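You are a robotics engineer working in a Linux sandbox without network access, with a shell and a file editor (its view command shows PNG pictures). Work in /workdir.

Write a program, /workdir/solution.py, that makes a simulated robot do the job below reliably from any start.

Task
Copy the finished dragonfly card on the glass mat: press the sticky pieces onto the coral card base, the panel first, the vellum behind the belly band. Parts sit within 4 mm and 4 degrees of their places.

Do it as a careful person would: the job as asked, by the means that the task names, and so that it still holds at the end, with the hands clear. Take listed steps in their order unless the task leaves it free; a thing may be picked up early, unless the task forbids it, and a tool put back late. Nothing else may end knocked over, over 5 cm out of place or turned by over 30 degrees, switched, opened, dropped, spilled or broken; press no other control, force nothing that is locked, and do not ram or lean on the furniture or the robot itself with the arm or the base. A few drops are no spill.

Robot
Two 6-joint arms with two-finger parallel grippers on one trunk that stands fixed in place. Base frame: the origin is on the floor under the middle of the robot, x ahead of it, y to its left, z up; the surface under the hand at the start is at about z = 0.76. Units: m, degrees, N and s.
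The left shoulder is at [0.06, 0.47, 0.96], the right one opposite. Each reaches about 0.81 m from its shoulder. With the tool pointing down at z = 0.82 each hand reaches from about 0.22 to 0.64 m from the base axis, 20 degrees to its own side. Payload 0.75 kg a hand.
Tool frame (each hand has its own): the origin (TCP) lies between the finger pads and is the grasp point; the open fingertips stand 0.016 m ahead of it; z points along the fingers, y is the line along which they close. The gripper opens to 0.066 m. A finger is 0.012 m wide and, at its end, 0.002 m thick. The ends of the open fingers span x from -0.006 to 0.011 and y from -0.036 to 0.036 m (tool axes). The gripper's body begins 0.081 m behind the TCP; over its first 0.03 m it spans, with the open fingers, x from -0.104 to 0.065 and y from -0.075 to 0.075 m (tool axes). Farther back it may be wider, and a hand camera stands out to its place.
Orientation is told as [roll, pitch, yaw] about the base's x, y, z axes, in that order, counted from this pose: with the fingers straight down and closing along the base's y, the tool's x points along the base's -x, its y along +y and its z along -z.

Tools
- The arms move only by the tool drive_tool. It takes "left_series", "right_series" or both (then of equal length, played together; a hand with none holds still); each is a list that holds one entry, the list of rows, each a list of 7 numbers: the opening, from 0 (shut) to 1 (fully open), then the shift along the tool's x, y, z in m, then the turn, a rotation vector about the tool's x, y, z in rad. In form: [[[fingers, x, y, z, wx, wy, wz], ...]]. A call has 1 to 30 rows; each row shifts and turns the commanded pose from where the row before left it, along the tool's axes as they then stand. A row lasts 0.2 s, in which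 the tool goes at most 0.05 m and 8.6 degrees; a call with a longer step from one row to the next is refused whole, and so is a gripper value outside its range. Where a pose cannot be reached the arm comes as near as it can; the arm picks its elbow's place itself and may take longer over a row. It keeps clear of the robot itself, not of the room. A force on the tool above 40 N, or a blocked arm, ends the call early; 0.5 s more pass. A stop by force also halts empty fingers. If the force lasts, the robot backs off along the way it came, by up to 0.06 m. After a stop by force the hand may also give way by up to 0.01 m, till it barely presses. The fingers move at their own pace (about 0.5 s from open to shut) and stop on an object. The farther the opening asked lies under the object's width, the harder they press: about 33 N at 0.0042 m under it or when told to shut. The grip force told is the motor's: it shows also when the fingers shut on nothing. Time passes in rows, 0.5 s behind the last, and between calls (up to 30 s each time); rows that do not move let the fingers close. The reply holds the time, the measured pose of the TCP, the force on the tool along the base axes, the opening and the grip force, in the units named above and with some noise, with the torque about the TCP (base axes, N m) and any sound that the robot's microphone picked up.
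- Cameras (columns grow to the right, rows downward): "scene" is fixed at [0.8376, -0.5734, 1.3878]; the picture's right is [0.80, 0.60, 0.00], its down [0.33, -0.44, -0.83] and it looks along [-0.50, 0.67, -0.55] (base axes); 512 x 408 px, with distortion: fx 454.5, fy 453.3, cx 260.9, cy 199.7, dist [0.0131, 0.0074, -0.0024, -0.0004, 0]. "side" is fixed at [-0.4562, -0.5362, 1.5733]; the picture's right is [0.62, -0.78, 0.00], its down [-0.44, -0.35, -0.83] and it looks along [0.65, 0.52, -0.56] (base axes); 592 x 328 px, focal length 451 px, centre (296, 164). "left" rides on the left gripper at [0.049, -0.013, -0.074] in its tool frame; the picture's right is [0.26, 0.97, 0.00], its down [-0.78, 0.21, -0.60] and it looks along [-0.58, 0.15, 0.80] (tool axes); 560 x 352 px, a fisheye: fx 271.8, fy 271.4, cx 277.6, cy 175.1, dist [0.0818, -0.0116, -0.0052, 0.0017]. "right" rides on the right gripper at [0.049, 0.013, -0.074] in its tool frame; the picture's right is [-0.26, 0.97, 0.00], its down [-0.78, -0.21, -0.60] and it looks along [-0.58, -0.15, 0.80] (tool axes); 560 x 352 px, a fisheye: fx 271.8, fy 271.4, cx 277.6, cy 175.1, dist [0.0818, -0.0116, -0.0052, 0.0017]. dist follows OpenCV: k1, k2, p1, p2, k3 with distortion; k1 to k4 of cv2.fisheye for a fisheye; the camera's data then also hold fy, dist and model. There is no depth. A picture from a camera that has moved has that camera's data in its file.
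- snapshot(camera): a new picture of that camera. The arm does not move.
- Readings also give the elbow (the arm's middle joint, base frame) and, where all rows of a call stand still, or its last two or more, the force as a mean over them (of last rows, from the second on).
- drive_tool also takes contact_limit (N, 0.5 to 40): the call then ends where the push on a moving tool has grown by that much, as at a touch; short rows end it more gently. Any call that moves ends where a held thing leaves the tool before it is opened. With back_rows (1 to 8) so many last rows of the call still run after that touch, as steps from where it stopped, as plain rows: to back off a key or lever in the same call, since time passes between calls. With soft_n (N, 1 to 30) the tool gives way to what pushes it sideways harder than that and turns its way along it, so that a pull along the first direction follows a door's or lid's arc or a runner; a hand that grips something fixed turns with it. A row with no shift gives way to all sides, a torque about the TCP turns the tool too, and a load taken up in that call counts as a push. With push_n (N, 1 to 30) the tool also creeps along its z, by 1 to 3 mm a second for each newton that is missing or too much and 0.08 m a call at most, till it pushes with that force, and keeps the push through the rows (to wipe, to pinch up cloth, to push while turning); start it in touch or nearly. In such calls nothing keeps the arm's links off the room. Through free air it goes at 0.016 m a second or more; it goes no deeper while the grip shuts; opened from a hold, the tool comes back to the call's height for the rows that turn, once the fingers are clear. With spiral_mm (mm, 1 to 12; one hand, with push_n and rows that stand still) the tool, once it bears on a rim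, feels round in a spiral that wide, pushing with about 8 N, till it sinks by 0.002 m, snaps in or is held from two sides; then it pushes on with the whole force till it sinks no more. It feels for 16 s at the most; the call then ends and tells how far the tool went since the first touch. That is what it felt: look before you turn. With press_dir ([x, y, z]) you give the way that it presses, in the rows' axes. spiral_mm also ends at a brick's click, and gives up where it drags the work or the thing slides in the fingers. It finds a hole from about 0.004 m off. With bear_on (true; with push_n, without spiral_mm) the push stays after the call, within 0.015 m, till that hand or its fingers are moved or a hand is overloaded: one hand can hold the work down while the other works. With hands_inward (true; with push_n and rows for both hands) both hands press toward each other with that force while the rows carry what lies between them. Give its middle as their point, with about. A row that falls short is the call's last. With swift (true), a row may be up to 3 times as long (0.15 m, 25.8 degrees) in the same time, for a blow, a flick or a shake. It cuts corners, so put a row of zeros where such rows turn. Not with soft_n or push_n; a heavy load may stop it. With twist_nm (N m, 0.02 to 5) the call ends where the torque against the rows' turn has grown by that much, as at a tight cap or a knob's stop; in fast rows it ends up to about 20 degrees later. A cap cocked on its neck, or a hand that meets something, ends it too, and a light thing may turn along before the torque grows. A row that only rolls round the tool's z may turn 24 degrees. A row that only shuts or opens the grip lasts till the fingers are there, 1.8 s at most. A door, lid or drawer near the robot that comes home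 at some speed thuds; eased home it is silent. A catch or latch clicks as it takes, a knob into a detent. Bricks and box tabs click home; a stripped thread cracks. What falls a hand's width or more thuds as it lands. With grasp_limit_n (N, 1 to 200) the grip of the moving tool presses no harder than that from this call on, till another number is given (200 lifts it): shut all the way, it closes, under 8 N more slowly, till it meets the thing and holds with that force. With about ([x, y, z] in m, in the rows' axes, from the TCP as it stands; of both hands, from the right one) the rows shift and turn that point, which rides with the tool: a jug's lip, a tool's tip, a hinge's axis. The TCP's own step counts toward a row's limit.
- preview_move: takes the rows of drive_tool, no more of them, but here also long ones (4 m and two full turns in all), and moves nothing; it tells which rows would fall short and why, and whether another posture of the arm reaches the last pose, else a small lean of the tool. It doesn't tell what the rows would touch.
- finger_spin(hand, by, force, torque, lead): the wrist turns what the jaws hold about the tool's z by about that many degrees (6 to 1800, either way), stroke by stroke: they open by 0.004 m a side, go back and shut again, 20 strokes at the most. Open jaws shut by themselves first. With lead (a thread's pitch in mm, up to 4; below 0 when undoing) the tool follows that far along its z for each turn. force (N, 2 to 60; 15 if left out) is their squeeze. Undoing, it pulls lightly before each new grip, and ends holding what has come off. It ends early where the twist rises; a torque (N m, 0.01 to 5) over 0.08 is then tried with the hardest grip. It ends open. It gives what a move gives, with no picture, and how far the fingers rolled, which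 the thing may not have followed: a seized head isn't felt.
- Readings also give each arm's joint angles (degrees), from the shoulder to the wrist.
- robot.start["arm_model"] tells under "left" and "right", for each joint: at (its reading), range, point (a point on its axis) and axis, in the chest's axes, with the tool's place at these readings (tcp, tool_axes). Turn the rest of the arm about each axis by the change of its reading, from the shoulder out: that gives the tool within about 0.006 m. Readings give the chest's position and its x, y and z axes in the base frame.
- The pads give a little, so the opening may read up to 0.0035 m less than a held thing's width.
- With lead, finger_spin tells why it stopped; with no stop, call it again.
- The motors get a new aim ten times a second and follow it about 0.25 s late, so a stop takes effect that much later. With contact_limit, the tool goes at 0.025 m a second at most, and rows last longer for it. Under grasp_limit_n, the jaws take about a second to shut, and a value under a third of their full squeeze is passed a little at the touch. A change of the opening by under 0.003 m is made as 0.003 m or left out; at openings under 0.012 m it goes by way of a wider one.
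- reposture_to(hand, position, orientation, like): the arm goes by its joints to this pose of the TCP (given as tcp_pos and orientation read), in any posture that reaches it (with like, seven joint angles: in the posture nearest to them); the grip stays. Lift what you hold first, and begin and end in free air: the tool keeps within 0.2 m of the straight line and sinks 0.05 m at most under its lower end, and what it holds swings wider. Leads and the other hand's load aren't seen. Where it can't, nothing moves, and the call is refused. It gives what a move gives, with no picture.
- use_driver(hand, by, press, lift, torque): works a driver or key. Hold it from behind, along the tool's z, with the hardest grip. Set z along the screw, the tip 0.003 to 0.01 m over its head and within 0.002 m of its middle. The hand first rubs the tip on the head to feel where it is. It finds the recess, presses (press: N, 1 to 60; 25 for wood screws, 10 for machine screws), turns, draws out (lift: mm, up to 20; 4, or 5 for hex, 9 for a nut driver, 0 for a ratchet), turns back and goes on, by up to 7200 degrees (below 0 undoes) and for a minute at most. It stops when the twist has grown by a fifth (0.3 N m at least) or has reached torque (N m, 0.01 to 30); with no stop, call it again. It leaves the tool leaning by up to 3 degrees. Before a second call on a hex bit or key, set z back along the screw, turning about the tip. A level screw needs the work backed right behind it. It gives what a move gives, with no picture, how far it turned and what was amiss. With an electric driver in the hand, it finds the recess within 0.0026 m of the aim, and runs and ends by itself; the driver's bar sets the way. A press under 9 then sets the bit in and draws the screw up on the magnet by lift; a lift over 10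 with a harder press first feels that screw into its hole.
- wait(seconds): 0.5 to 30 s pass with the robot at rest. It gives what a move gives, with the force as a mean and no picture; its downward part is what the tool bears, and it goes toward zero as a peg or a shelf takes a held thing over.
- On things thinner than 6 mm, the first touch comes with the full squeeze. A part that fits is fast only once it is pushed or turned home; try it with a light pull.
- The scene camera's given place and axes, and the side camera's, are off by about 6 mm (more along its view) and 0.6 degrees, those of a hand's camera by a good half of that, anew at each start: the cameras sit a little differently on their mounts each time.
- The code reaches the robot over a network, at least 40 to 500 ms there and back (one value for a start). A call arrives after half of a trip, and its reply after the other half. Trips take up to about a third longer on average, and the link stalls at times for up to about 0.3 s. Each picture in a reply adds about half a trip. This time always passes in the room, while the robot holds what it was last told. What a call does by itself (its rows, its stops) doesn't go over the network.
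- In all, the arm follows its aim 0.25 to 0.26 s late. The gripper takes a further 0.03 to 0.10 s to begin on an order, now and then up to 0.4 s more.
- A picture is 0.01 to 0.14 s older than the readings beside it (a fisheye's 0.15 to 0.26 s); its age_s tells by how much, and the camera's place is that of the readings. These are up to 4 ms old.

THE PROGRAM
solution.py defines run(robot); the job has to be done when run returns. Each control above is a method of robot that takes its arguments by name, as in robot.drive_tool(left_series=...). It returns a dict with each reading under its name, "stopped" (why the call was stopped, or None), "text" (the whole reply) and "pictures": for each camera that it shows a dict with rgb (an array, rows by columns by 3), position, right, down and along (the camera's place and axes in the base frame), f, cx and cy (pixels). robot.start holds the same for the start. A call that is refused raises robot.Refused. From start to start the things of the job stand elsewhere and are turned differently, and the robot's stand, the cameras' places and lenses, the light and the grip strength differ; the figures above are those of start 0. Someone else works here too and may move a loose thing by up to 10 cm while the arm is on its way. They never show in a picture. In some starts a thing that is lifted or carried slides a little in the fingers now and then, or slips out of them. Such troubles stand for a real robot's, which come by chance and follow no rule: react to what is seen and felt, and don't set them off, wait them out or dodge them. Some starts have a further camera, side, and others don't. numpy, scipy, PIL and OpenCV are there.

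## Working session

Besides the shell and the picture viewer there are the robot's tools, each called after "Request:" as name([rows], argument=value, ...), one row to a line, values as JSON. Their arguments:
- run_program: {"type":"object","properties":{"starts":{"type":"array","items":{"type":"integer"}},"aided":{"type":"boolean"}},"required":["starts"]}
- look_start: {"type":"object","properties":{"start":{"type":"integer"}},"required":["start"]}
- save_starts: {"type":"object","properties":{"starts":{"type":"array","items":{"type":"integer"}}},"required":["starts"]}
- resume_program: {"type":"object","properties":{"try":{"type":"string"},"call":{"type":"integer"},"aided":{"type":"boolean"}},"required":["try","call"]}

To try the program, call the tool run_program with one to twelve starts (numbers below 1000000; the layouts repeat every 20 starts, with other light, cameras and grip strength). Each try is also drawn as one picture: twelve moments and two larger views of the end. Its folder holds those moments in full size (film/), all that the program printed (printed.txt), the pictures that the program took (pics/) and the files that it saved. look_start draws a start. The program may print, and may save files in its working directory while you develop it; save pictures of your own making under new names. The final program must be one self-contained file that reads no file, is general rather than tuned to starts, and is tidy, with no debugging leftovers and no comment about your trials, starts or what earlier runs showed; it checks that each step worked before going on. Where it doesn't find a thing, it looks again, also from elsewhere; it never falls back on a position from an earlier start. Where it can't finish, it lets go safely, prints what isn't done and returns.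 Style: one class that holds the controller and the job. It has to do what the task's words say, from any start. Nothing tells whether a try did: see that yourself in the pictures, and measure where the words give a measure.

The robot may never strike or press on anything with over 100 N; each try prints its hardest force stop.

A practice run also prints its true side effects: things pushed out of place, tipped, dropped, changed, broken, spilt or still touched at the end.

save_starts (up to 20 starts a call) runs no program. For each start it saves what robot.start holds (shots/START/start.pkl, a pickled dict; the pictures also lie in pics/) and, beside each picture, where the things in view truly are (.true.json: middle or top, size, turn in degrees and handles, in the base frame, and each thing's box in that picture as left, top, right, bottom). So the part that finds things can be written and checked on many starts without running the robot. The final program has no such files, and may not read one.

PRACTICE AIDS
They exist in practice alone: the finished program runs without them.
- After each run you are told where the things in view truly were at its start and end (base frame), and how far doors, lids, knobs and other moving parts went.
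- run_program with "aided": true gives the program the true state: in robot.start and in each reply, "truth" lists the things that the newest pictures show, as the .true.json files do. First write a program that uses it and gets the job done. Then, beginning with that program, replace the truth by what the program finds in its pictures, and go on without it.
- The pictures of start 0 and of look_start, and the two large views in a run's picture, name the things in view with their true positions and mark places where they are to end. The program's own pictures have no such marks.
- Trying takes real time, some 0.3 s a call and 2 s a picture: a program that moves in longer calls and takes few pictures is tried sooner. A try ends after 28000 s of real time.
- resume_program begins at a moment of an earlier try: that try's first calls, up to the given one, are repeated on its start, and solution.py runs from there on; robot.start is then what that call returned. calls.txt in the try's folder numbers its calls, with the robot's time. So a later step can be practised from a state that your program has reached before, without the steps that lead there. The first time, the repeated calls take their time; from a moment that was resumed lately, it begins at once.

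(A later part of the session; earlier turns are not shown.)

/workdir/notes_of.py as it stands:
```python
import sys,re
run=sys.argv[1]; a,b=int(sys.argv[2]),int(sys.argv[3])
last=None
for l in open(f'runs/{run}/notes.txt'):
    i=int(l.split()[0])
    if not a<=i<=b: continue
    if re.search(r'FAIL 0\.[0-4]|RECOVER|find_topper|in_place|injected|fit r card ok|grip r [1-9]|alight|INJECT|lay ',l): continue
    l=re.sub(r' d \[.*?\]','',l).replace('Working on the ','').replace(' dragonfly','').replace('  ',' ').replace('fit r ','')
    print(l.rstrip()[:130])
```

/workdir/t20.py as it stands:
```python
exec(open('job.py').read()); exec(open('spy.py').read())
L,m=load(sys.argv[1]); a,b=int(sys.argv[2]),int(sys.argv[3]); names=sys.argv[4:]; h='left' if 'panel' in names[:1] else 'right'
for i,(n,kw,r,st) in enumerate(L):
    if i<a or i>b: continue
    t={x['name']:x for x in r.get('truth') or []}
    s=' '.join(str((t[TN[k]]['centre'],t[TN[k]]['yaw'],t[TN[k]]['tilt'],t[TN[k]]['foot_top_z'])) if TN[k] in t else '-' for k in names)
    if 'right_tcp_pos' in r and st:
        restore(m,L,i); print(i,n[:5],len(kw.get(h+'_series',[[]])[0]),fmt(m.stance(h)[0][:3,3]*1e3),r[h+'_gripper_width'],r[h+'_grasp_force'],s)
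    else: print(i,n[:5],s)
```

Request:
run_program(starts=[3,18,23,25,29,47,48,49,50,51,52,53], aided=true)

```text
start 3: the program ran to its end; ended at 830 s after 402 calls; force stops 0; side effects: none; picture: runs/057_start3/film.png
truly, at the start (base frame, m): embossed coral panel middle [0.361, 0.217, 0.799], turned -93.0 degrees; vellum strip middle [0.291, -0.24, 0.782], turned -82.0 degrees; pearled belly band middle [0.345, -0.233, 0.783], turned -82.0 degrees; sentiment label middle [0.407, -0.28, 0.783], turned -82.0 degrees; die-cut butterfly middle [0.329, -0.334, 0.784], turned -82.0 degrees; small dragonfly middle [0.455, -0.27, 0.784], turned -82.0 degrees; large dragonfly middle [0.413, -0.171, 0.784], turned -82.0 degrees; coral card base middle [0.385, 0.0, 0.777], turned -90.0 degrees; card platform middle [0.385, 0.0, 0.769], turned -90.0 degrees; panel board middle [0.361, 0.217, 0.779], turned -93.0 degrees; topper board middle [0.365, -0.23, 0.771], turned -82.0 degrees; yellow blending tool middle [0.56, -0.355, 0.796], turned -90.0 degrees; wooden stamp middle [0.535, -0.455, 0.772], turned -82.0 degrees; pink dye pad lid middle [0.584, -0.206, 0.778], turned -67.0 degrees; coral dye pad lid middle [0.6, -0.243, 0.778], turned -67.0 degrees; orange card flap middle [0.632, -0.075, 0.768], turned to -0.0 degrees (shut 0.0, open 178.0)
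truly, at the end (base frame, m): embossed coral panel middle [0.385, -0.003, 0.779], turned -89.0 degrees; vellum strip middle [0.341, -0.001, 0.78], turned -90.0 degrees; pearled belly band middle [0.341, 0.0, 0.781], turned -90.0 degrees; sentiment label middle [0.432, -0.036, 0.781], turned -90.0 degrees; die-cut butterfly middle [0.332, -0.333, 0.784], turned -81.0 degrees; small dragonfly middle [0.446, -0.268, 0.781], turned -58.0 degrees; large dragonfly middle [0.357, 0.025, 0.783], turned -90.0 degrees; topper board middle [0.366, -0.228, 0.771], turned -81.0 degrees; panel board middle [0.361, 0.217, 0.779], turned -93.0 degrees; pink dye pad lid middle [0.584, -0.206, 0.778], turned -67.0 degrees; coral card base middle [0.384, -0.002, 0.777], turned -90.0 degrees; pink dye ink pad middle [0.584, -0.206, 0.773], turned -67.0 degrees; card platform middle [0.385, -0.001, 0.769], turned -90.0 degrees; yellow blending tool middle [0.56, -0.355, 0.796], turned -90.0 degrees; coral dye pad lid middle [0.6, -0.243, 0.778], turned -67.0 degrees; coral dye ink pad middle [0.6, -0.243, 0.773], turned -67.0 degrees
truly, parts that move: orange card flap turns from 0 (shut) to 178 (open) degrees: -0 at the start, -0 to -0 on the way, -0 at the end; peach card blank front turns from 0 (shut) to 178 (open) degrees: 2.4 at the start, 2.4 to 2.4 on the way, 2.4 at the end; leaf folder flap turns from 0 (shut) to 178 (open) degrees: -0 at the start, -0 to -0 on the way, -0 at the end; dragonfly greeting card front turns from 0 (shut) to 178 (open) degrees: -0 at the start, -0 to -0 on the way, -0 at the end
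338 Working on the label: stopped in row 5 (right hand): the held thing left the tool; the commanded pose is now the measured one.
375 375 TRUTH MOVED topper board [0.362, -0.23, 0.771] -83.0 [0.366, -0.228, 0.771] -81.0
375 Working on the small dragonfly: the fingers missed the small dragonfly.
398 Stopped: the small dragonfly is not to be seen. Not done: small dragonfly, butterfly.
403 calls 830.2 s panel(1,1,1) vellu(-1,1,0) band(-2,1,0) large(1,1,0) label(-0,-1,0) small(234,50,32) butte(362,-109,9)

start 18: the program ran to its end; ended at 998 s after 489 calls; force stops 0; side effects: none; picture: runs/057_start18/film.png
truly, at the start (base frame, m): embossed coral panel middle [0.371, 0.234, 0.799], turned -102.0 degrees; vellum strip middle [0.316, -0.27, 0.782], turned -90.0 degrees; pearled belly band middle [0.371, -0.27, 0.783], turned -90.0 degrees; sentiment label middle [0.426, -0.326, 0.783], turned -90.0 degrees; die-cut butterfly middle [0.34, -0.368, 0.784], turned -90.0 degrees; small dragonfly middle [0.475, -0.324, 0.784], turned -90.0 degrees; large dragonfly middle [0.447, -0.219, 0.784], turned -90.0 degrees; coral card base middle [0.385, 0.0, 0.777], turned -90.0 degrees; card platform middle [0.385, 0.0, 0.769], turned -90.0 degrees; panel board middle [0.371, 0.234, 0.779], turned -102.0 degrees; topper board middle [0.391, -0.27, 0.771], turned -90.0 degrees; yellow blending tool middle [0.56, -0.355, 0.796], turned -90.0 degrees; wooden stamp middle [0.535, -0.455, 0.772], turned -82.0 degrees; pink dye pad lid middle [0.591, -0.215, 0.778], turned -66.0 degrees; coral dye pad lid middle [0.608, -0.253, 0.778], turned -66.0 degrees; pink blending tool middle [0.63, -0.355, 0.796], turned -90.0 degrees
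truly, at the end (base frame, m): embossed coral panel middle [0.385, -0.003, 0.779], turned -90.0 degrees; vellum strip middle [0.339, -0.003, 0.78], turned -89.0 degrees; pearled belly band middle [0.342, 0.0, 0.781], turned -90.0 degrees; sentiment label middle [0.435, -0.037, 0.781], turned -90.0 degrees; die-cut butterfly middle [0.443, 0.028, 0.782], turned -89.0 degrees; small dragonfly middle [0.398, -0.036, 0.782], turned -88.0 degrees; large dragonfly middle [0.358, 0.026, 0.784], turned -90.0 degrees; panel board middle [0.371, 0.234, 0.779], turned -102.0 degrees; topper board middle [0.393, -0.27, 0.771], turned -91.0 degrees; coral card base middle [0.385, -0.002, 0.777], turned -90.0 degrees; pink dye pad lid middle [0.591, -0.215, 0.778], turned -66.0 degrees; card platform middle [0.385, -0.001, 0.769], turned -90.0 degrees; pink dye ink pad middle [0.591, -0.215, 0.773], turned -66.0 degrees; yellow blending tool middle [0.56, -0.355, 0.796], turned -90.0 degrees; coral dye pad lid middle [0.608, -0.253, 0.778], turned -66.0 degrees; coral dye ink pad middle [0.608, -0.253, 0.773], turned -66.0 degrees
truly, parts that move: peach card blank front turns from 0 (shut) to 178 (open) degrees: 2.4 at the start, 2.4 to 2.4 on the way, 2.4 at the end; leaf folder flap turns from 0 (shut) to 178 (open) degrees: -0 at the start, -0 to -0 on the way, -0 at the end; orange card flap turns from 0 (shut) to 178 (open) degrees: -0 at the start, -0 to -0 on the way, -0 at the end; flower folder flap turns from 0 (shut) to 178 (open) degrees: -0 at the start, -0 to -0 on the way, -0 at the end; dragonfly greeting card front turns from 0 (shut) to 178 (open) degrees: -0 at the start, -0 to -0 on the way, -0 at the end
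281 Working on the large dragonfly: stopped in row 8 (right hand): the held thing left the tool; the commanded pose is now the measured one.
487 The card is finished.
490 calls 997.6 s panel(1,0,0) vellu(1,-2,1) band(-2,1,0) large(0,1,0) label(1,1,0) small(2,1,2) butte(1,1,1)

start 23: the program ran to its end; ended at 977 s after 471 calls; force stops 0; side effects: none; picture: runs/057_start23/film.png
truly, at the start (base frame, m): embossed coral panel middle [0.361, 0.217, 0.799], turned -93.0 degrees; vellum strip middle [0.291, -0.24, 0.782], turned -82.0 degrees; pearled belly band middle [0.345, -0.233, 0.783], turned -82.0 degrees; sentiment label middle [0.407, -0.28, 0.783], turned -82.0 degrees; die-cut butterfly middle [0.329, -0.334, 0.784], turned -82.0 degrees; small dragonfly middle [0.455, -0.27, 0.784], turned -82.0 degrees; large dragonfly middle [0.413, -0.171, 0.784], turned -82.0 degrees; coral card base middle [0.385, 0.0, 0.777], turned -90.0 degrees; card platform middle [0.385, 0.0, 0.769], turned -90.0 degrees; topper board middle [0.365, -0.23, 0.771], turned -82.0 degrees; panel board middle [0.361, 0.217, 0.779], turned -93.0 degrees; yellow blending tool middle [0.56, -0.355, 0.796], turned -90.0 degrees; pink dye pad lid middle [0.584, -0.206, 0.778], turned -67.0 degrees; coral dye pad lid middle [0.6, -0.243, 0.778], turned -67.0 degrees; pink dye ink pad middle [0.584, -0.206, 0.773], turned -67.0 degrees; coral dye ink pad middle [0.6, -0.243, 0.773], turned -67.0 degrees
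truly, at the end (base frame, m): embossed coral panel middle [0.384, -0.003, 0.779], turned -89.0 degrees; vellum strip middle [0.34, -0.001, 0.78], turned -90.0 degrees; pearled belly band middle [0.34, 0.0, 0.781], turned -90.0 degrees; sentiment label middle [0.431, -0.035, 0.781], turned -89.0 degrees; die-cut butterfly middle [0.441, 0.028, 0.782], turned -90.0 degrees; small dragonfly middle [0.395, -0.033, 0.782], turned -90.0 degrees; large dragonfly middle [0.355, 0.028, 0.783], turned -90.0 degrees; panel board middle [0.361, 0.217, 0.779], turned -93.0 degrees; topper board middle [0.366, -0.229, 0.771], turned -82.0 degrees; pink dye pad lid middle [0.584, -0.206, 0.778], turned -67.0 degrees; coral card base middle [0.384, -0.001, 0.777], turned -90.0 degrees; pink dye ink pad middle [0.584, -0.206, 0.773], turned -67.0 degrees; card platform middle [0.385, -0.002, 0.769], turned -90.0 degrees; coral dye pad lid middle [0.6, -0.243, 0.778], turned -67.0 degrees; yellow blending tool middle [0.56, -0.355, 0.796], turned -90.0 degrees; coral dye ink pad middle [0.6, -0.243, 0.773], turned -67.0 degrees
truly, parts that move: orange card flap turns from 0 (shut) to 178 (open) degrees: -0 at the start, -0 to -0 on the way, -0 at the end; leaf folder flap turns from 0 (shut) to 178 (open) degrees: -0 at the start, -0 to -0 on the way, -0 at the end; peach card blank front turns from 0 (shut) to 178 (open) degrees: 2.4 at the start, 2.4 to 2.4 on the way, 2.4 at the end; dragonfly greeting card front turns from 0 (shut) to 178 (open) degrees: -0 at the start, -0 to -0 on the way, -0 at the end
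213 Working on the band: stopped in row 13 (right hand): the held thing left the tool; the commanded pose is now the measured one.
469 The card is finished.
472 calls 976.5 s panel(2,0,1) vellu(-0,0,0) band(-1,0,0) large(-1,-1,0) label(-0,-2,1) small(0,-1,0) butte(2,-0,0)

start 25: the program ran to its end; ended at 837 s after 399 calls; force stops 0; side effects: none; picture: runs/057_start25/film.png
truly, at the start (base frame, m): embossed coral panel middle [0.362, 0.301, 0.799], turned -93.0 degrees; vellum strip middle [0.291, -0.137, 0.782], turned -91.0 degrees; pearled belly band middle [0.346, -0.138, 0.783], turned -91.0 degrees; sentiment label middle [0.4, -0.195, 0.783], turned -91.0 degrees; die-cut butterfly middle [0.314, -0.236, 0.784], turned -91.0 degrees; small dragonfly middle [0.449, -0.193, 0.784], turned -91.0 degrees; large dragonfly middle [0.424, -0.089, 0.784], turned -91.0 degrees; coral card base middle [0.385, 0.1, 0.777], turned -90.0 degrees; card platform middle [0.385, 0.1, 0.769], turned -90.0 degrees; topper board middle [0.366, -0.139, 0.771], turned -91.0 degrees; panel board middle [0.362, 0.301, 0.779], turned -93.0 degrees; yellow blending tool middle [0.56, -0.255, 0.796], turned -90.0 degrees; pink dye pad lid middle [0.581, -0.122, 0.778], turned -66.0 degrees; pink dye ink pad middle [0.581, -0.122, 0.773], turned -66.0 degrees; coral dye pad lid middle [0.598, -0.159, 0.778], turned -66.0 degrees; orange card flap middle [0.627, 0.009, 0.768], turned to -0.0 degrees (shut 0.0, open 178.0)
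truly, at the end (base frame, m): embossed coral panel middle [0.384, 0.096, 0.779], turned -91.0 degrees; vellum strip middle [0.341, 0.099, 0.78], turned -90.0 degrees; pearled belly band middle [0.341, 0.099, 0.781], turned -89.0 degrees; sentiment label middle [0.435, 0.064, 0.781], turned -90.0 degrees; die-cut butterfly middle [0.314, -0.235, 0.784], turned -92.0 degrees; small dragonfly middle [0.396, 0.066, 0.782], turned -89.0 degrees; large dragonfly middle [0.356, 0.128, 0.784], turned -89.0 degrees; coral card base middle [0.385, 0.098, 0.777], turned -90.0 degrees; card platform middle [0.385, 0.099, 0.769], turned -90.0 degrees; topper board middle [0.367, -0.138, 0.771], turned -92.0 degrees; orange card flap middle [0.627, 0.009, 0.768], turned to -0.0 degrees (shut 0.0, open 178.0); panel board middle [0.362, 0.301, 0.779], turned -93.0 degrees; pink dye pad lid middle [0.581, -0.122, 0.778], turned -66.0 degrees; pink dye ink pad middle [0.581, -0.122, 0.773], turned -66.0 degrees; orange greeting card middle [0.669, -0.003, 0.767], turned -111.0 degrees; glass craft mat middle [0.687, 0.082, 0.763], turned -90.0 degrees
truly, parts that move: orange card flap turns from 0 (shut) to 178 (open) degrees: -0 at the start, -0 to -0 on the way, -0 at the end; leaf folder flap turns from 0 (shut) to 178 (open) degrees: -0 at the start, -0 to -0 on the way, -0 at the end; dragonfly greeting card front turns from 0 (shut) to 178 (open) degrees: -0 at the start, -0 to -0 on the way, -0 at the end; flower folder flap turns from 0 (shut) to 178 (open) degrees: -0 at the start, -0 to -0 on the way, -0 at the end; peach card blank front turns from 0 (shut) to 178 (open) degrees: 2.4 at the start, 2.4 to 2.4 on the way, 2.4 at the end
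317 Working on the label: stopped in row 18 (right hand): the held thing left the tool; the commanded pose is now the measured one.
CUT OFF BY MY TIME GUARD
400 calls 837.0 s panel(2,-1,-1) vellu(-1,0,0) band(-1,0,1) large(-2,-1,1) label(-0,1,0) small(0,-1,1) butte(364,-128,-2)

start 29: the program ran to its end; ended at 893 s after 459 calls; force stops 0; side effects: none; picture: runs/057_start29/film.png
truly, at the start (base frame, m): embossed coral panel middle [0.378, 0.287, 0.799], turned -90.0 degrees; vellum strip middle [0.29, -0.133, 0.782], turned -88.0 degrees; pearled belly band middle [0.345, -0.131, 0.783], turned -88.0 degrees; sentiment label middle [0.403, -0.183, 0.783], turned -88.0 degrees; die-cut butterfly middle [0.32, -0.23, 0.784], turned -88.0 degrees; small dragonfly middle [0.451, -0.179, 0.784], turned -88.0 degrees; large dragonfly middle [0.419, -0.076, 0.784], turned -88.0 degrees; coral card base middle [0.385, 0.1, 0.777], turned -90.0 degrees; card platform middle [0.385, 0.1, 0.769], turned -90.0 degrees; panel board middle [0.378, 0.287, 0.779], turned -90.0 degrees; topper board middle [0.365, -0.13, 0.771], turned -88.0 degrees; yellow blending tool middle [0.56, -0.255, 0.796], turned -90.0 degrees; pink dye pad lid middle [0.589, -0.107, 0.778], turned -66.0 degrees; orange card flap middle [0.635, 0.025, 0.768], turned to -0.0 degrees (shut 0.0, open 178.0); pink dye ink pad middle [0.589, -0.107, 0.773], turned -66.0 degrees
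truly, at the end (base frame, m): embossed coral panel middle [0.386, 0.099, 0.779], turned -90.0 degrees; vellum strip middle [0.341, 0.098, 0.78], turned -90.0 degrees; pearled belly band middle [0.341, 0.099, 0.781], turned -89.0 degrees; sentiment label middle [0.433, 0.064, 0.781], turned -90.0 degrees; die-cut butterfly middle [0.444, 0.128, 0.782], turned -90.0 degrees; small dragonfly middle [0.398, 0.067, 0.782], turned -90.0 degrees; large dragonfly middle [0.357, 0.127, 0.784], turned -90.0 degrees; topper board middle [0.367, -0.129, 0.771], turned -87.0 degrees; panel board middle [0.378, 0.287, 0.779], turned -90.0 degrees; coral card base middle [0.386, 0.098, 0.777], turned -90.0 degrees; pink dye pad lid middle [0.589, -0.107, 0.778], turned -66.0 degrees; card platform middle [0.385, 0.099, 0.769], turned -90.0 degrees; pink dye ink pad middle [0.589, -0.107, 0.773], turned -66.0 degrees; yellow blending tool middle [0.56, -0.255, 0.796], turned -90.0 degrees; coral dye pad lid middle [0.606, -0.144, 0.778], turned -66.0 degrees; coral dye ink pad middle [0.606, -0.144, 0.773], turned -66.0 degrees
truly, parts that move: orange card flap turns from 0 (shut) to 178 (open) degrees: -0 at the start, -0 to -0 on the way, -0 at the end; leaf folder flap turns from 0 (shut) to 178 (open) degrees: -0 at the start, -0 to -0 on the way, -0 at the end; flower folder flap turns from 0 (shut) to 178 (open) degrees: -0 at the start, -0 to -0 on the way, -0 at the end; peach card blank front turns from 0 (shut) to 178 (open) degrees: 2.4 at the start, 2.4 to 2.4 on the way, 2.4 at the end; dragonfly greeting card front turns from 0 (shut) to 178 (open) degrees: -0 at the start, -0 to -0 on the way, -0 at the end
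457 The card is finished.
460 calls 893.0 s panel(-1,0,0) vellu(0,-1,0) band(-1,-1,1) large(-0,-1,0) label(-0,-2,0) small(-1,0,0) butte(1,1,0)

start 47: the program ran to its end; ended at 948 s after 449 calls; force stops 0; side effects: none; picture: runs/057_start47/film.png
truly, at the start (base frame, m): embossed coral panel middle [0.41, 0.285, 0.799], turned -99.0 degrees; vellum strip middle [0.341, -0.209, 0.782], turned -89.0 degrees; pearled belly band middle [0.396, -0.208, 0.783], turned -89.0 degrees; sentiment label middle [0.452, -0.262, 0.783], turned -89.0 degrees; die-cut butterfly middle [0.368, -0.307, 0.784], turned -89.0 degrees; small dragonfly middle [0.501, -0.259, 0.784], turned -89.0 degrees; large dragonfly middle [0.471, -0.155, 0.784], turned -89.0 degrees; coral card base middle [0.435, 0.05, 0.777], turned -90.0 degrees; card platform middle [0.435, 0.05, 0.769], turned -90.0 degrees; panel board middle [0.41, 0.285, 0.779], turned -99.0 degrees; topper board middle [0.416, -0.207, 0.771], turned -89.0 degrees; orange card flap middle [0.686, -0.026, 0.768], turned to -0.0 degrees (shut 0.0, open 178.0)
truly, at the end (base frame, m): embossed coral panel middle [0.437, 0.048, 0.779], turned -88.0 degrees; vellum strip middle [0.391, 0.049, 0.78], turned -90.0 degrees; pearled belly band middle [0.393, 0.048, 0.781], turned -90.0 degrees; sentiment label middle [0.483, 0.013, 0.781], turned -91.0 degrees; die-cut butterfly middle [0.493, 0.08, 0.782], turned -90.0 degrees; small dragonfly middle [0.448, 0.015, 0.782], turned -90.0 degrees; large dragonfly middle [0.406, 0.078, 0.783], turned -90.0 degrees; panel board middle [0.41, 0.285, 0.779], turned -99.0 degrees; topper board middle [0.419, -0.208, 0.771], turned -89.0 degrees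; coral card base middle [0.435, 0.048, 0.777], turned -90.0 degrees; card platform middle [0.435, 0.048, 0.769], turned -90.0 degrees; pink dye pad lid middle [0.636, -0.156, 0.778], turned -68.0 degrees; pink dye ink pad middle [0.636, -0.156, 0.773], turned -68.0 degrees; yellow blending tool middle [0.61, -0.305, 0.796], turned -90.0 degrees; coral dye pad lid middle [0.652, -0.194, 0.778], turned -68.0 degrees; coral dye ink pad middle [0.652, -0.194, 0.773], turned -68.0 degrees
truly, parts that move: orange card flap turns from 0 (shut) to 178 (open) degrees: -0 at the start, -0 to -0 on the way, -0 at the end; leaf folder flap turns from 0 (shut) to 178 (open) degrees: -0 at the start, -0 to -0 on the way, -0 at the end; peach card blank front turns from 0 (shut) to 178 (open) degrees: 2.4 at the start, 2.4 to 2.4 on the way, 2.4 at the end; flower folder flap turns from 0 (shut) to 178 (open) degrees: -0 at the start, -0 to -0 on the way, -0 at the end; dragonfly greeting card front turns from 0 (shut) to 178 (open) degrees: -0 at the start, -0 to -0 on the way, -0 at the end
447 The card is finished.
450 calls 948.0 s panel(0,2,2) vellu(-1,0,0) band(-0,2,0) large(-2,-1,0) label(1,-1,-1) small(1,1,0) butte(-1,1,0)

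start 48: the program ran to its end; ended at 909 s after 455 calls; force stops 0; side effects: none; picture: runs/057_start48/film.png
truly, at the start (base frame, m): embossed coral panel middle [0.388, 0.156, 0.799], turned -96.0 degrees; vellum strip middle [0.294, -0.305, 0.782], turned -81.0 degrees; pearled belly band middle [0.348, -0.296, 0.783], turned -81.0 degrees; sentiment label middle [0.412, -0.342, 0.783], turned -81.0 degrees; die-cut butterfly middle [0.335, -0.398, 0.784], turned -81.0 degrees; small dragonfly middle [0.46, -0.332, 0.784], turned -81.0 degrees; large dragonfly middle [0.415, -0.233, 0.784], turned -81.0 degrees; coral card base middle [0.385, -0.05, 0.777], turned -90.0 degrees; card platform middle [0.385, -0.05, 0.769], turned -90.0 degrees; panel board middle [0.388, 0.156, 0.779], turned -96.0 degrees; topper board middle [0.368, -0.293, 0.771], turned -81.0 degrees; yellow blending tool middle [0.56, -0.405, 0.796], turned -90.0 degrees; wooden stamp middle [0.535, -0.505, 0.772], turned -82.0 degrees; pink blending tool middle [0.63, -0.405, 0.796], turned -90.0 degrees; wooden stamp middle [0.6, -0.49, 0.772], turned -96.0 degrees; coral dye pad lid middle [0.613, -0.308, 0.778], turned -66.0 degrees
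truly, at the end (base frame, m): embossed coral panel middle [0.384, -0.054, 0.779], turned -91.0 degrees; vellum strip middle [0.34, -0.052, 0.78], turned -90.0 degrees; pearled belly band middle [0.342, -0.052, 0.781], turned -90.0 degrees; sentiment label middle [0.434, -0.087, 0.781], turned -90.0 degrees; die-cut butterfly middle [0.444, -0.022, 0.782], turned -89.0 degrees; small dragonfly middle [0.396, -0.085, 0.782], turned -89.0 degrees; large dragonfly middle [0.356, -0.023, 0.783], turned -89.0 degrees; topper board middle [0.375, -0.29, 0.771], turned -81.0 degrees; panel board middle [0.388, 0.156, 0.779], turned -96.0 degrees; coral card base middle [0.385, -0.052, 0.777], turned -90.0 degrees; pink dye pad lid middle [0.596, -0.271, 0.778], turned -66.0 degrees; card platform middle [0.385, -0.052, 0.769], turned -90.0 degrees; yellow blending tool middle [0.56, -0.405, 0.796], turned -90.0 degrees; pink dye ink pad middle [0.596, -0.271, 0.773], turned -66.0 degrees; coral dye pad lid middle [0.613, -0.308, 0.778], turned -66.0 degrees; coral dye ink pad middle [0.613, -0.308, 0.773], turned -66.0 degrees
truly, parts that move: peach card blank front turns from 0 (shut) to 178 (open) degrees: 2.4 at the start, 2.4 to 2.4 on the way, 2.4 at the end; orange card flap turns from 0 (shut) to 178 (open) degrees: -0 at the start, -0 to -0 on the way, -0 at the end; leaf folder flap turns from 0 (shut) to 178 (open) degrees: -0 at the start, -0 to -0 on the way, -0 at the end; flower folder flap turns from 0 (shut) to 178 (open) degrees: -0 at the start, -0 to -0 on the way, -0 at the end; dragonfly greeting card front turns from 0 (shut) to 178 (open) degrees: -0 at the start, -0 to -0 on the way, -0 at the end
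453 The card is finished.
456 calls 908.5 s panel(2,-1,-1) vellu(0,-1,0) band(0,1,0) large(-0,-1,1) label(1,0,0) small(1,-1,1) butte(1,2,1)

start 49: the program ran to its end; ended at 1213 s after 553 calls; force stops 0; side effects: none; picture: runs/057_start49/film.png
truly, at the start (base frame, m): embossed coral panel middle [0.378, 0.287, 0.799], turned -90.0 degrees; vellum strip middle [0.29, -0.133, 0.782], turned -88.0 degrees; pearled belly band middle [0.345, -0.131, 0.783], turned -88.0 degrees; sentiment label middle [0.403, -0.183, 0.783], turned -88.0 degrees; die-cut butterfly middle [0.32, -0.23, 0.784], turned -88.0 degrees; small dragonfly middle [0.451, -0.179, 0.784], turned -88.0 degrees; large dragonfly middle [0.419, -0.076, 0.784], turned -88.0 degrees; coral card base middle [0.385, 0.1, 0.777], turned -90.0 degrees; card platform middle [0.385, 0.1, 0.769], turned -90.0 degrees; topper board middle [0.365, -0.13, 0.771], turned -88.0 degrees; panel board middle [0.378, 0.287, 0.779], turned -90.0 degrees; yellow blending tool middle [0.56, -0.255, 0.796], turned -90.0 degrees; wooden stamp middle [0.535, -0.355, 0.772], turned -82.0 degrees; pink dye pad lid middle [0.589, -0.107, 0.778], turned -66.0 degrees; coral dye pad lid middle [0.606, -0.144, 0.778], turned -66.0 degrees; pink dye ink pad middle [0.589, -0.107, 0.773], turned -66.0 degrees
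truly, at the end (base frame, m): embossed coral panel middle [0.386, 0.097, 0.779], turned -91.0 degrees; vellum strip middle [0.34, 0.099, 0.78], turned -90.0 degrees; pearled belly band middle [0.341, 0.098, 0.781], turned -90.0 degrees; sentiment label middle [0.434, 0.064, 0.781], turned -90.0 degrees; die-cut butterfly middle [0.443, 0.129, 0.782], turned -89.0 degrees; small dragonfly middle [0.397, 0.067, 0.782], turned -90.0 degrees; large dragonfly middle [0.357, 0.125, 0.783], turned -90.0 degrees; topper board middle [0.364, -0.129, 0.771], turned -88.0 degrees; panel board middle [0.378, 0.287, 0.779], turned -90.0 degrees; coral card base middle [0.385, 0.098, 0.777], turned -90.0 degrees; pink dye pad lid middle [0.589, -0.107, 0.778], turned -66.0 degrees; card platform middle [0.385, 0.099, 0.769], turned -90.0 degrees; pink dye ink pad middle [0.589, -0.107, 0.773], turned -66.0 degrees; yellow blending tool middle [0.56, -0.255, 0.796], turned -90.0 degrees; coral dye pad lid middle [0.606, -0.144, 0.778], turned -66.0 degrees; coral dye ink pad middle [0.606, -0.144, 0.773], turned -66.0 degrees
truly, parts that move: leaf folder flap turns from 0 (shut) to 178 (open) degrees: -0 at the start, -0 to -0 on the way, -0 at the end; orange card flap turns from 0 (shut) to 178 (open) degrees: -0 at the start, -0 to -0 on the way, -0 at the end; flower folder flap turns from 0 (shut) to 178 (open) degrees: -0 at the start, -0 to -0 on the way, -0 at the end; peach card blank front turns from 0 (shut) to 178 (open) degrees: 2.4 at the start, 2.4 to 2.4 on the way, 2.4 at the end; dragonfly greeting card front turns from 0 (shut) to 178 (open) degrees: -0 at the start, -0 to -0 on the way, -0 at the end
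442 Working on the small dragonfly: the fingers missed the small dragonfly.
551 The card is finished.
554 calls 1212.9 s panel(1,1,-1) vellu(-1,-1,0) band(0,0,0) large(2,0,0) label(-0,0,0) small(-1,0,0) butte(-0,1,1)

start 50: the program ran to its end; ended at 905 s after 439 calls; force stops 0; side effects: none; picture: runs/057_start50/film.png
truly, at the start (base frame, m): embossed coral panel middle [0.377, 0.118, 0.799], turned -88.0 degrees; vellum strip middle [0.283, -0.368, 0.782], turned -91.0 degrees; pearled belly band middle [0.338, -0.369, 0.783], turned -91.0 degrees; sentiment label middle [0.391, -0.425, 0.783], turned -91.0 degrees; die-cut butterfly middle [0.305, -0.467, 0.784], turned -91.0 degrees; small dragonfly middle [0.44, -0.424, 0.784], turned -91.0 degrees; large dragonfly middle [0.415, -0.319, 0.784], turned -91.0 degrees; coral card base middle [0.385, -0.1, 0.777], turned -90.0 degrees; card platform middle [0.385, -0.1, 0.769], turned -90.0 degrees; panel board middle [0.377, 0.118, 0.779], turned -88.0 degrees; topper board middle [0.358, -0.37, 0.771], turned -91.0 degrees; yellow blending tool middle [0.56, -0.455, 0.796], turned -90.0 degrees; wooden stamp middle [0.535, -0.555, 0.772], turned -82.0 degrees; pink blending tool middle [0.63, -0.455, 0.796], turned -90.0 degrees; wooden stamp middle [0.6, -0.54, 0.772], turned -96.0 degrees; coral dye pad lid middle [0.611, -0.356, 0.778], turned -65.0 degrees
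truly, at the end (base frame, m): embossed coral panel middle [0.385, -0.103, 0.779], turned -90.0 degrees; vellum strip middle [0.34, -0.103, 0.78], turned -90.0 degrees; pearled belly band middle [0.342, -0.101, 0.781], turned -90.0 degrees; sentiment label middle [0.422, -0.204, 0.761], turned -90.0 degrees; die-cut butterfly middle [0.304, -0.467, 0.784], turned -91.0 degrees; small dragonfly middle [0.439, -0.424, 0.784], turned -91.0 degrees; large dragonfly middle [0.357, -0.072, 0.783], turned -90.0 degrees; panel board middle [0.377, 0.118, 0.779], turned -88.0 degrees; topper board middle [0.357, -0.37, 0.771], turned -91.0 degrees; coral card base middle [0.385, -0.102, 0.777], turned -90.0 degrees; pink dye pad lid middle [0.594, -0.319, 0.778], turned -65.0 degrees; pink dye ink pad middle [0.594, -0.319, 0.773], turned -65.0 degrees; card platform middle [0.385, -0.101, 0.769], turned -90.0 degrees; yellow blending tool middle [0.56, -0.455, 0.796], turned -90.0 degrees; coral dye pad lid middle [0.611, -0.356, 0.778], turned -65.0 degrees; coral dye ink pad middle [0.611, -0.356, 0.773], turned -65.0 degrees
truly, parts that move: peach card blank front turns from 0 (shut) to 178 (open) degrees: 2.4 at the start, 2.4 to 2.4 on the way, 2.4 at the end; leaf folder flap turns from 0 (shut) to 178 (open) degrees: -0 at the start, -0 to -0 on the way, -0 at the end; orange card flap turns from 0 (shut) to 178 (open) degrees: -0 at the start, -0 to -0 on the way, -0 at the end; dragonfly greeting card front turns from 0 (shut) to 178 (open) degrees: -0 at the start, -0 to -0 on the way, -0 at the end; flower folder flap turns from 0 (shut) to 178 (open) degrees: -0 at the start, -0 to -0 on the way, -0 at the end
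311 Working on the label: stopped in row 18 (right hand): the held thing left the tool; the commanded pose is now the measured one.
321 Working on the label: the label was not where it had been.
331 Working on the label: the label was not where it had been.
341 Working on the label: the label was not where it had been.
362 Working on the label: stopped in row 9 (right hand): the held thing left the tool; the commanded pose is now the measured one.
374 Working on the label: the label was not where it had been.
394 Working on the label: the label was not where it had been.
404 Working on the label: the label was not where it had been.
414 Working on the label: the label was not where it had been.
435 Stopped: the label is not to be seen. Not done: label, small dragonfly, butterfly.
440 calls 904.8 s panel(1,0,0) vellu(1,-1,0) band(-1,1,0) large(-2,0,0) label(68,-12,0) small(290,42,-1) butte(396,-138,-1)

start 51: the program ran to its end; ended at 953 s after 468 calls; force stops 0; side effects: none; picture: runs/057_start51/film.png
truly, at the start (base frame, m): embossed coral panel middle [0.368, 0.226, 0.799], turned -93.0 degrees; vellum strip middle [0.311, -0.207, 0.782], turned -84.0 degrees; pearled belly band middle [0.366, -0.201, 0.783], turned -84.0 degrees; sentiment label middle [0.426, -0.25, 0.783], turned -84.0 degrees; die-cut butterfly middle [0.346, -0.302, 0.784], turned -84.0 degrees; small dragonfly middle [0.475, -0.243, 0.784], turned -84.0 degrees; large dragonfly middle [0.437, -0.142, 0.784], turned -84.0 degrees; coral card base middle [0.385, 0.05, 0.777], turned -90.0 degrees; card platform middle [0.385, 0.05, 0.769], turned -90.0 degrees; topper board middle [0.386, -0.199, 0.771], turned -84.0 degrees; panel board middle [0.368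, 0.226, 0.779], turned -93.0 degrees; yellow blending tool middle [0.56, -0.305, 0.796], turned -90.0 degrees; wooden stamp middle [0.535, -0.405, 0.772], turned -82.0 degrees; pink dye pad lid middle [0.595, -0.153, 0.778], turned -67.0 degrees; coral dye pad lid middle [0.612, -0.191, 0.778], turned -67.0 degrees; pink dye ink pad middle [0.595, -0.153, 0.773], turned -67.0 degrees
truly, at the end (base frame, m): embossed coral panel middle [0.383, 0.047, 0.779], turned -90.0 degrees; vellum strip middle [0.34, 0.048, 0.78], turned -90.0 degrees; pearled belly band middle [0.341, 0.049, 0.781], turned -90.0 degrees; sentiment label middle [0.432, 0.013, 0.781], turned -90.0 degrees; die-cut butterfly middle [0.441, 0.08, 0.782], turned -90.0 degrees; small dragonfly middle [0.396, 0.017, 0.782], turned -90.0 degrees; large dragonfly middle [0.357, 0.076, 0.783], turned -90.0 degrees; topper board middle [0.385, -0.199, 0.771], turned -84.0 degrees; panel board middle [0.368, 0.226, 0.779], turned -93.0 degrees; coral card base middle [0.384, 0.048, 0.777], turned -90.0 degrees; card platform middle [0.385, 0.048, 0.769], turned -90.0 degrees; pink dye pad lid middle [0.595, -0.153, 0.778], turned -67.0 degrees; yellow blending tool middle [0.56, -0.305, 0.796], turned -90.0 degrees; pink dye ink pad middle [0.595, -0.153, 0.773], turned -67.0 degrees; coral dye pad lid middle [0.612, -0.191, 0.778], turned -67.0 degrees; coral dye ink pad middle [0.612, -0.191, 0.773], turned -67.0 degrees
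truly, parts that move: leaf folder flap turns from 0 (shut) to 178 (open) degrees: -0 at the start, -0 to -0 on the way, -0 at the end; peach card blank front turns from 0 (shut) to 178 (open) degrees: 2.4 at the start, 2.4 to 2.4 on the way, 2.4 at the end; orange card flap turns from 0 (shut) to 178 (open) degrees: -0 at the start, -0 to -0 on the way, -0 at the end; flower folder flap turns from 0 (shut) to 178 (open) degrees: -0 at the start, -0 to -0 on the way, -0 at the end; dragonfly greeting card front turns from 0 (shut) to 178 (open) degrees: -0 at the start, -0 to -0 on the way, -0 at the end
466 The card is finished.
469 calls 952.6 s panel(1,-1,0) vellu(0,0,0) band(-1,1,0) large(1,1,0) label(1,-1,0) small(-1,0,0) butte(-1,-0,0)

start 52: the program ran to its end; ended at 598 s after 287 calls; force stops 0; side effects: dc big is still touched; picture: runs/057_start52/film.png
truly, at the start (base frame, m): embossed coral panel middle [0.36, 0.224, 0.799], turned -90.0 degrees; vellum strip middle [0.293, -0.24, 0.782], turned -82.0 degrees; pearled belly band middle [0.347, -0.232, 0.783], turned -82.0 degrees; sentiment label middle [0.41, -0.279, 0.783], turned -82.0 degrees; die-cut butterfly middle [0.332, -0.334, 0.784], turned -82.0 degrees; small dragonfly middle [0.458, -0.27, 0.784], turned -82.0 degrees; large dragonfly middle [0.415, -0.171, 0.784], turned -82.0 degrees; coral card base middle [0.385, 0.0, 0.777], turned -90.0 degrees; card platform middle [0.385, 0.0, 0.769], turned -90.0 degrees; yellow blending tool middle [0.56, -0.355, 0.796], turned -90.0 degrees; wooden stamp middle [0.535, -0.455, 0.772], turned -82.0 degrees; topper board middle [0.367, -0.23, 0.771], turned -82.0 degrees; panel board middle [0.36, 0.224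, 0.779], turned -90.0 degrees; pink blending tool middle [0.63, -0.355, 0.796], turned -90.0 degrees; wooden stamp middle [0.6, -0.44, 0.772], turned -96.0 degrees; coral dye pad lid middle [0.612, -0.238, 0.778], turned -65.0 degrees
truly, at the end (base frame, m): embossed coral panel middle [0.383, -0.003, 0.779], turned -90.0 degrees; vellum strip middle [0.341, -0.002, 0.78], turned -89.0 degrees; pearled belly band middle [0.34, -0.001, 0.781], turned -90.0 degrees; sentiment label middle [0.409, -0.278, 0.783], turned -82.0 degrees; die-cut butterfly middle [0.331, -0.332, 0.784], turned -82.0 degrees; small dragonfly middle [0.457, -0.269, 0.784], turned -82.0 degrees; large dragonfly middle [0.416, -0.17, 0.809], turned -83.0 degrees; topper board middle [0.367, -0.228, 0.771], turned -82.0 degrees; coral card base middle [0.385, -0.002, 0.777], turned -90.0 degrees; card platform middle [0.385, -0.002, 0.769], turned -90.0 degrees; pink dye pad lid middle [0.594, -0.201, 0.778], turned -65.0 degrees; pink dye ink pad middle [0.594, -0.201, 0.773], turned -65.0 degrees; coral dye pad lid middle [0.612, -0.238, 0.778], turned -65.0 degrees; coral dye ink pad middle [0.612, -0.238, 0.773], turned -65.0 degrees; yellow blending tool middle [0.56, -0.355, 0.796], turned -90.0 degrees; panel board middle [0.36, 0.224, 0.779], turned -90.0 degrees
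truly, parts that move: orange card flap turns from 0 (shut) to 178 (open) degrees: -0 at the start, -0 to -0 on the way, -0 at the end; leaf folder flap turns from 0 (shut) to 178 (open) degrees: -0 at the start, -0 to -0 on the way, -0 at the end; peach card blank front turns from 0 (shut) to 178 (open) degrees: 2.4 at the start, 2.4 to 2.4 on the way, 2.4 at the end; dragonfly greeting card front turns from 0 (shut) to 178 (open) degrees: -0 at the start, -0 to -0 on the way, -0 at the end
CUT OFF BY MY TIME GUARD
288 calls 597.5 s panel(1,-2,0) vellu(-0,0,1) band(-1,-1,0) large(196,59,7) label(242,-25,8) small(235,60,8) butte(361,-111,8)

start 53: the program ran to its end; ended at 957 s after 468 calls; force stops 0; side effects: none; picture: runs/057_start53/film.png
truly, at the start (base frame, m): embossed coral panel middle [0.369, 0.197, 0.799], turned -90.0 degrees; vellum strip middle [0.284, -0.247, 0.782], turned -94.0 degrees; pearled belly band middle [0.339, -0.25, 0.783], turned -94.0 degrees; sentiment label middle [0.391, -0.308, 0.783], turned -94.0 degrees; die-cut butterfly middle [0.303, -0.346, 0.784], turned -94.0 degrees; small dragonfly middle [0.44, -0.309, 0.784], turned -94.0 degrees; large dragonfly middle [0.418, -0.203, 0.784], turned -94.0 degrees; coral card base middle [0.385, 0.0, 0.777], turned -90.0 degrees; card platform middle [0.385, 0.0, 0.769], turned -90.0 degrees; topper board middle [0.359, -0.251, 0.771], turned -94.0 degrees; panel board middle [0.369, 0.197, 0.779], turned -90.0 degrees; yellow blending tool middle [0.56, -0.355, 0.796], turned -90.0 degrees; wooden stamp middle [0.535, -0.455, 0.772], turned -82.0 degrees; pink dye pad lid middle [0.589, -0.207, 0.778], turned -66.0 degrees; coral dye pad lid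 middle [0.606, -0.244, 0.778], turned -66.0 degrees; pink dye ink pad middle [0.589, -0.207, 0.773], turned -66.0 degrees
truly, at the end (base frame, m): embossed coral panel middle [0.383, -0.004, 0.779], turned -91.0 degrees; vellum strip middle [0.341, -0.001, 0.78], turned -90.0 degrees; pearled belly band middle [0.34, -0.004, 0.781], turned -90.0 degrees; sentiment label middle [0.433, -0.037, 0.781], turned -89.0 degrees; die-cut butterfly middle [0.443, 0.029, 0.782], turned -89.0 degrees; small dragonfly middle [0.396, -0.034, 0.782], turned -90.0 degrees; large dragonfly middle [0.356, 0.028, 0.783], turned -90.0 degrees; topper board middle [0.355, -0.25, 0.771], turned -94.0 degrees; panel board middle [0.369, 0.197, 0.779], turned -90.0 degrees; coral card base middle [0.384, -0.002, 0.777], turned -90.0 degrees; pink dye pad lid middle [0.589, -0.207, 0.778], turned -66.0 degrees; card platform middle [0.385, -0.002, 0.769], turned -90.0 degrees; pink dye ink pad middle [0.589, -0.207, 0.773], turned -66.0 degrees; yellow blending tool middle [0.56, -0.355, 0.796], turned -90.0 degrees; coral dye pad lid middle [0.606, -0.244, 0.778], turned -66.0 degrees; coral dye ink pad middle [0.606, -0.244, 0.773], turned -66.0 degrees
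truly, parts that move: orange card flap turns from 0 (shut) to 178 (open) degrees: -0 at the start, -0 to -0 on the way, -0 at the end; leaf folder flap turns from 0 (shut) to 178 (open) degrees: -0 at the start, -0 to -0 on the way, -0 at the end; peach card blank front turns from 0 (shut) to 178 (open) degrees: 2.4 at the start, 2.4 to 2.4 on the way, 2.4 at the end; flower folder flap turns from 0 (shut) to 178 (open) degrees: -0 at the start, -0 to -0 on the way, -0 at the end; dragonfly greeting card front turns from 0 (shut) to 178 (open) degrees: -0 at the start, -0 to -0 on the way, -0 at the end
466 The card is finished.
469 calls 957.1 s panel(2,-1,-1) vellu(-1,1,0) band(2,0,0) large(-2,0,0) label(1,0,1) small(0,0,0) butte(-0,2,1)
```

```bash
cd /workdir; python notes_of.py 057_start3 360 402 | head -30; grep -E "^3(6|7)[0-9] .*(alight|grip)" runs/057_start3/notes.txt; python t20.py 057_start3 364 378 "small dragonfly" board | cut -c1-170; echo; grep -E "^4(2[5-9]|3[0-9]|4[0-9]) " runs/057_start49/notes.txt | cut -c1-170
```

```text
361  label ok 1.00 [432.8 -35.5 782.7 -2.4 0.1 -90.5] T[0.432, -0.036, 0.781] -90.0 t0
361 attach small t=697
363  small ok 1.00 [454.4 -272.1 785.9 -0.4 -0.4 -83.3] T[0.452, -0.271, 0.784] -83.0 t0
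363 pick small t=701
366  small ok 1.00 [454.4 -272.1 785.8 -0.8 -0.6 -83.3] T[0.452, -0.271, 0.784] -83.0 t0
375 TRUTH MOVED topper board [0.362, -0.23, 0.771] -83.0 [0.366, -0.228, 0.771] -81.0
375  grip r 0.0 -> 0.0039 5.9
375 PRINT small: the fingers missed the small.
380 survey right board t=730
382  board ok 1.00 [368.1 -227.1 768.0 0.0 -0.0 -81.6] T[0.366, -0.228, 0.771] -81.0 t0
388  small FAIL 0.51 [250.1 -248.3 788.1 -41.6 -18.8 71.0] T[0.446, -0.268, 0.781] -58.0 t84
388  small FAIL 0.52 [452.6 -263.7 768.5 27.4 6.6 100.0] T[0.446, -0.268, 0.781] -58.0 t84
390  small FAIL 0.50 [337.1 -62.6 783.2 -7.4 7.7 64.5] T[0.446, -0.268, 0.781] -58.0 t84
398 PRINT Stopped: the small is not to be seen. Not done: small, butterfly.
398 give_up t=813
400 park right t=825
360   grip r 66.0 -> 0.0659 0.0
364   grip r 38.5 -> 0.0378 0.2
374   alight 8 [0.1 -0.1 2.3 0.1 -0.1 1.1]
375   grip r 0.0 -> 0.0039 5.9
376   grip r 11.9 -> 0.0117 0.0
379   grip r 66.0 -> 0.0659 0.1
364 drive 1 [456.5 -271.4 817.8] 0.0378 0.2 ([0.452, -0.271, 0.784], -83.0, 0, [0.782, 0.786]) ([0.362, -0.23, 0.771], -83.0, 0, [0.76, 0.782])
365 drive 7 [452.4 -275.2 799.9] 0.0378 0.0 ([0.452, -0.271, 0.784], -83.0, 0, [0.782, 0.786]) ([0.362, -0.23, 0.771], -83.0, 0, [0.76, 0.782])
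366 snaps ([0.452, -0.271, 0.784], -83.0, 0, [0.782, 0.786]) ([0.362, -0.23, 0.771], -83.0, 0, [0.76, 0.782])
367 drive 10 [453.1 -275.5 788.7] 0.0378 0.0 ([0.452, -0.271, 0.784], -83.0, 0, [0.782, 0.786]) ([0.362, -0.23, 0.771], -83.0, 0, [0.76, 0.782])
368 drive 6 [454.4 -275.8 786.0] 0.0378 0.1 ([0.452, -0.271, 0.784], -83.0, 0, [0.782, 0.786]) ([0.362, -0.23, 0.771], -83.0, 0, [0.76, 0.782])
369 drive 5 [453.9 -275.0 786.2] 0.0378 0.1 ([0.452, -0.271, 0.784], -83.0, 0, [0.782, 0.786]) ([0.362, -0.23, 0.771], -83.0, 0, [0.76, 0.782])
370 drive 5 [453.9 -275.2 786.4] 0.0378 0.0 ([0.452, -0.271, 0.784], -83.0, 0, [0.782, 0.786]) ([0.362, -0.23, 0.771], -83.0, 0, [0.76, 0.782])
371 drive 5 [453.5 -275.2 786.9] 0.0378 0.1 ([0.452, -0.271, 0.784], -83.0, 0, [0.782, 0.786]) ([0.362, -0.23, 0.771], -83.0, 0, [0.76, 0.782])
372 drive 5 [453.3 -275.2 786.5] 0.0378 0.0 ([0.452, -0.271, 0.784], -83.0, 0, [0.782, 0.786]) ([0.362, -0.23, 0.771], -83.0, 0, [0.76, 0.782])
373 drive 5 [452.6 -275.2 785.7] 0.0378 0.0 ([0.452, -0.271, 0.784], -83.0, 0, [0.782, 0.786]) ([0.362, -0.23, 0.771], -83.0, 0, [0.76, 0.782])
374 drive 5 [451.5 -275.5 784.2] 0.0378 0.0 ([0.452, -0.271, 0.784], -83.0, 0, [0.782, 0.786]) ([0.362, -0.23, 0.771], -83.0, 0, [0.76, 0.782])
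375 drive 1 [450.7 -276.1 783.7] 0.0039 5.9 ([0.446, -0.27, 0.788], -58.0, 88, [0.773, 0.803]) ([0.366, -0.228, 0.771], -81.0, 0, [0.76, 0.782])
376 drive 1 [450.6 -276.4 783.6] 0.0117 0.0 ([0.446, -0.268, 0.781], -58.0, 84, [0.767, 0.796]) ([0.366, -0.228, 0.771], -81.0, 0, [0.76, 0.782])
377 drive 13 [459.1 -274.9 806.9] 0.0117 0.0 ([0.446, -0.268, 0.781], -58.0, 84, [0.767, 0.796]) ([0.366, -0.228, 0.771], -81.0, 0, [0.76, 0.782])
378 drive 6 [456.5 -270.4 820.9] 0.0117 0.0 ([0.446, -0.268, 0.781], -58.0, 84, [0.767, 0.796]) ([0.366, -0.228, 0.771], -81.0, 0, [0.76, 0.782])

425   grip r 66.0 -> 0.066 0.1
426   fit r card ok 1.00 [388.3 100.6 777.9 -0.0 -0.0 -90.0] d [0.3 -0.1 0.0 0.0 0.0 0.0] T[0.385, 0.098, 0.777] -90.0 t0
426   fit r label ok 1.00 [437.3 66.2 782.7 -0.3 -0.1 -90.1] d [0.2 -0.1 0.1 -0.1 -0.0 0.0] T[0.434, 0.064, 0.781] -90.0 t0
426  in_place label True [0.2 0.3 0.4 -0.3 -0.1 -0.1]
426 attach small dragonfly t=927
426 find_topper small dragonfly t=927
428   fit r small dragonfly ok 1.00 [457.7 -176.5 786.0 -0.0 -0.0 -87.9] d [-0.5 0.4 0.2 -0.0 -0.0 -0.3] T[0.451, -0.178, 0.784] -87.0 t0
428  in_place small dragonfly False [245.0 57.9 2.1 -0.0 -0.0 2.1]
428 pick small dragonfly t=932
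429   grip r 38.5 -> 0.038 0.0
431   fit r small dragonfly ok 1.00 [457.7 -176.5 785.9 -0.0 -0.0 -88.0] d [-0.0 -0.0 -0.0 -0.0 -0.0 -0.0] T[0.451, -0.178, 0.784] -87.0 t0
441   alight 10 [1.1 -0.3 3.2 0.3 -0.2 1.0]
442   grip r 0.0 -> 0.0147 0.2
442 PRINT Working on the small dragonfly: the fingers missed the small dragonfly.
442 RECOVER
443   grip r 22.7 -> 0.0224 0.0
444 find_topper small dragonfly t=964
446   grip r 66.0 -> 0.066 0.1
447   fit r small dragonfly FAIL 0.12 [456.9 -176.4 785.9 -0.0 -0.0 -84.2] d [-0.6 -0.4 0.1 -0.0 -0.0 3.4] T[0.431, -0.179, 0.775] -35.0 t28
447   fit r small dragonfly FAIL 0.18 [438.7 -177.1 784.5 1.3 -0.3 -85.0] d [-0.6 -0.0 -1.2 1.3 -0.3 2.6] T[0.431, -0.179, 0.775] -35.0 t28
447   fit r small dragonfly FAIL 0.22 [444.1 -169.1 786.8 -0.7 -0.1 -77.8] d [0.5 -0.4 1.0 -0.7 -0.1 2.6] T[0.431, -0.179, 0.775] -35.0 t28
447   fit r small dragonfly FAIL 0.20 [464.3 -171.4 785.8 0.1 0.0 -110.2] d [-0.1 0.6 -0.0 0.1 0.0 -0.8] T[0.431, -0.179, 0.775] -35.0 t28
447 survey right board t=967
449   fit r board ok 0.98 [370.6 -126.7 768.0 0.0 0.0 -87.5] d [-2.7 0.7 -0.0 0.0 0.0 0.7] T[0.365, -0.129, 0.771] -87.0 t0
```

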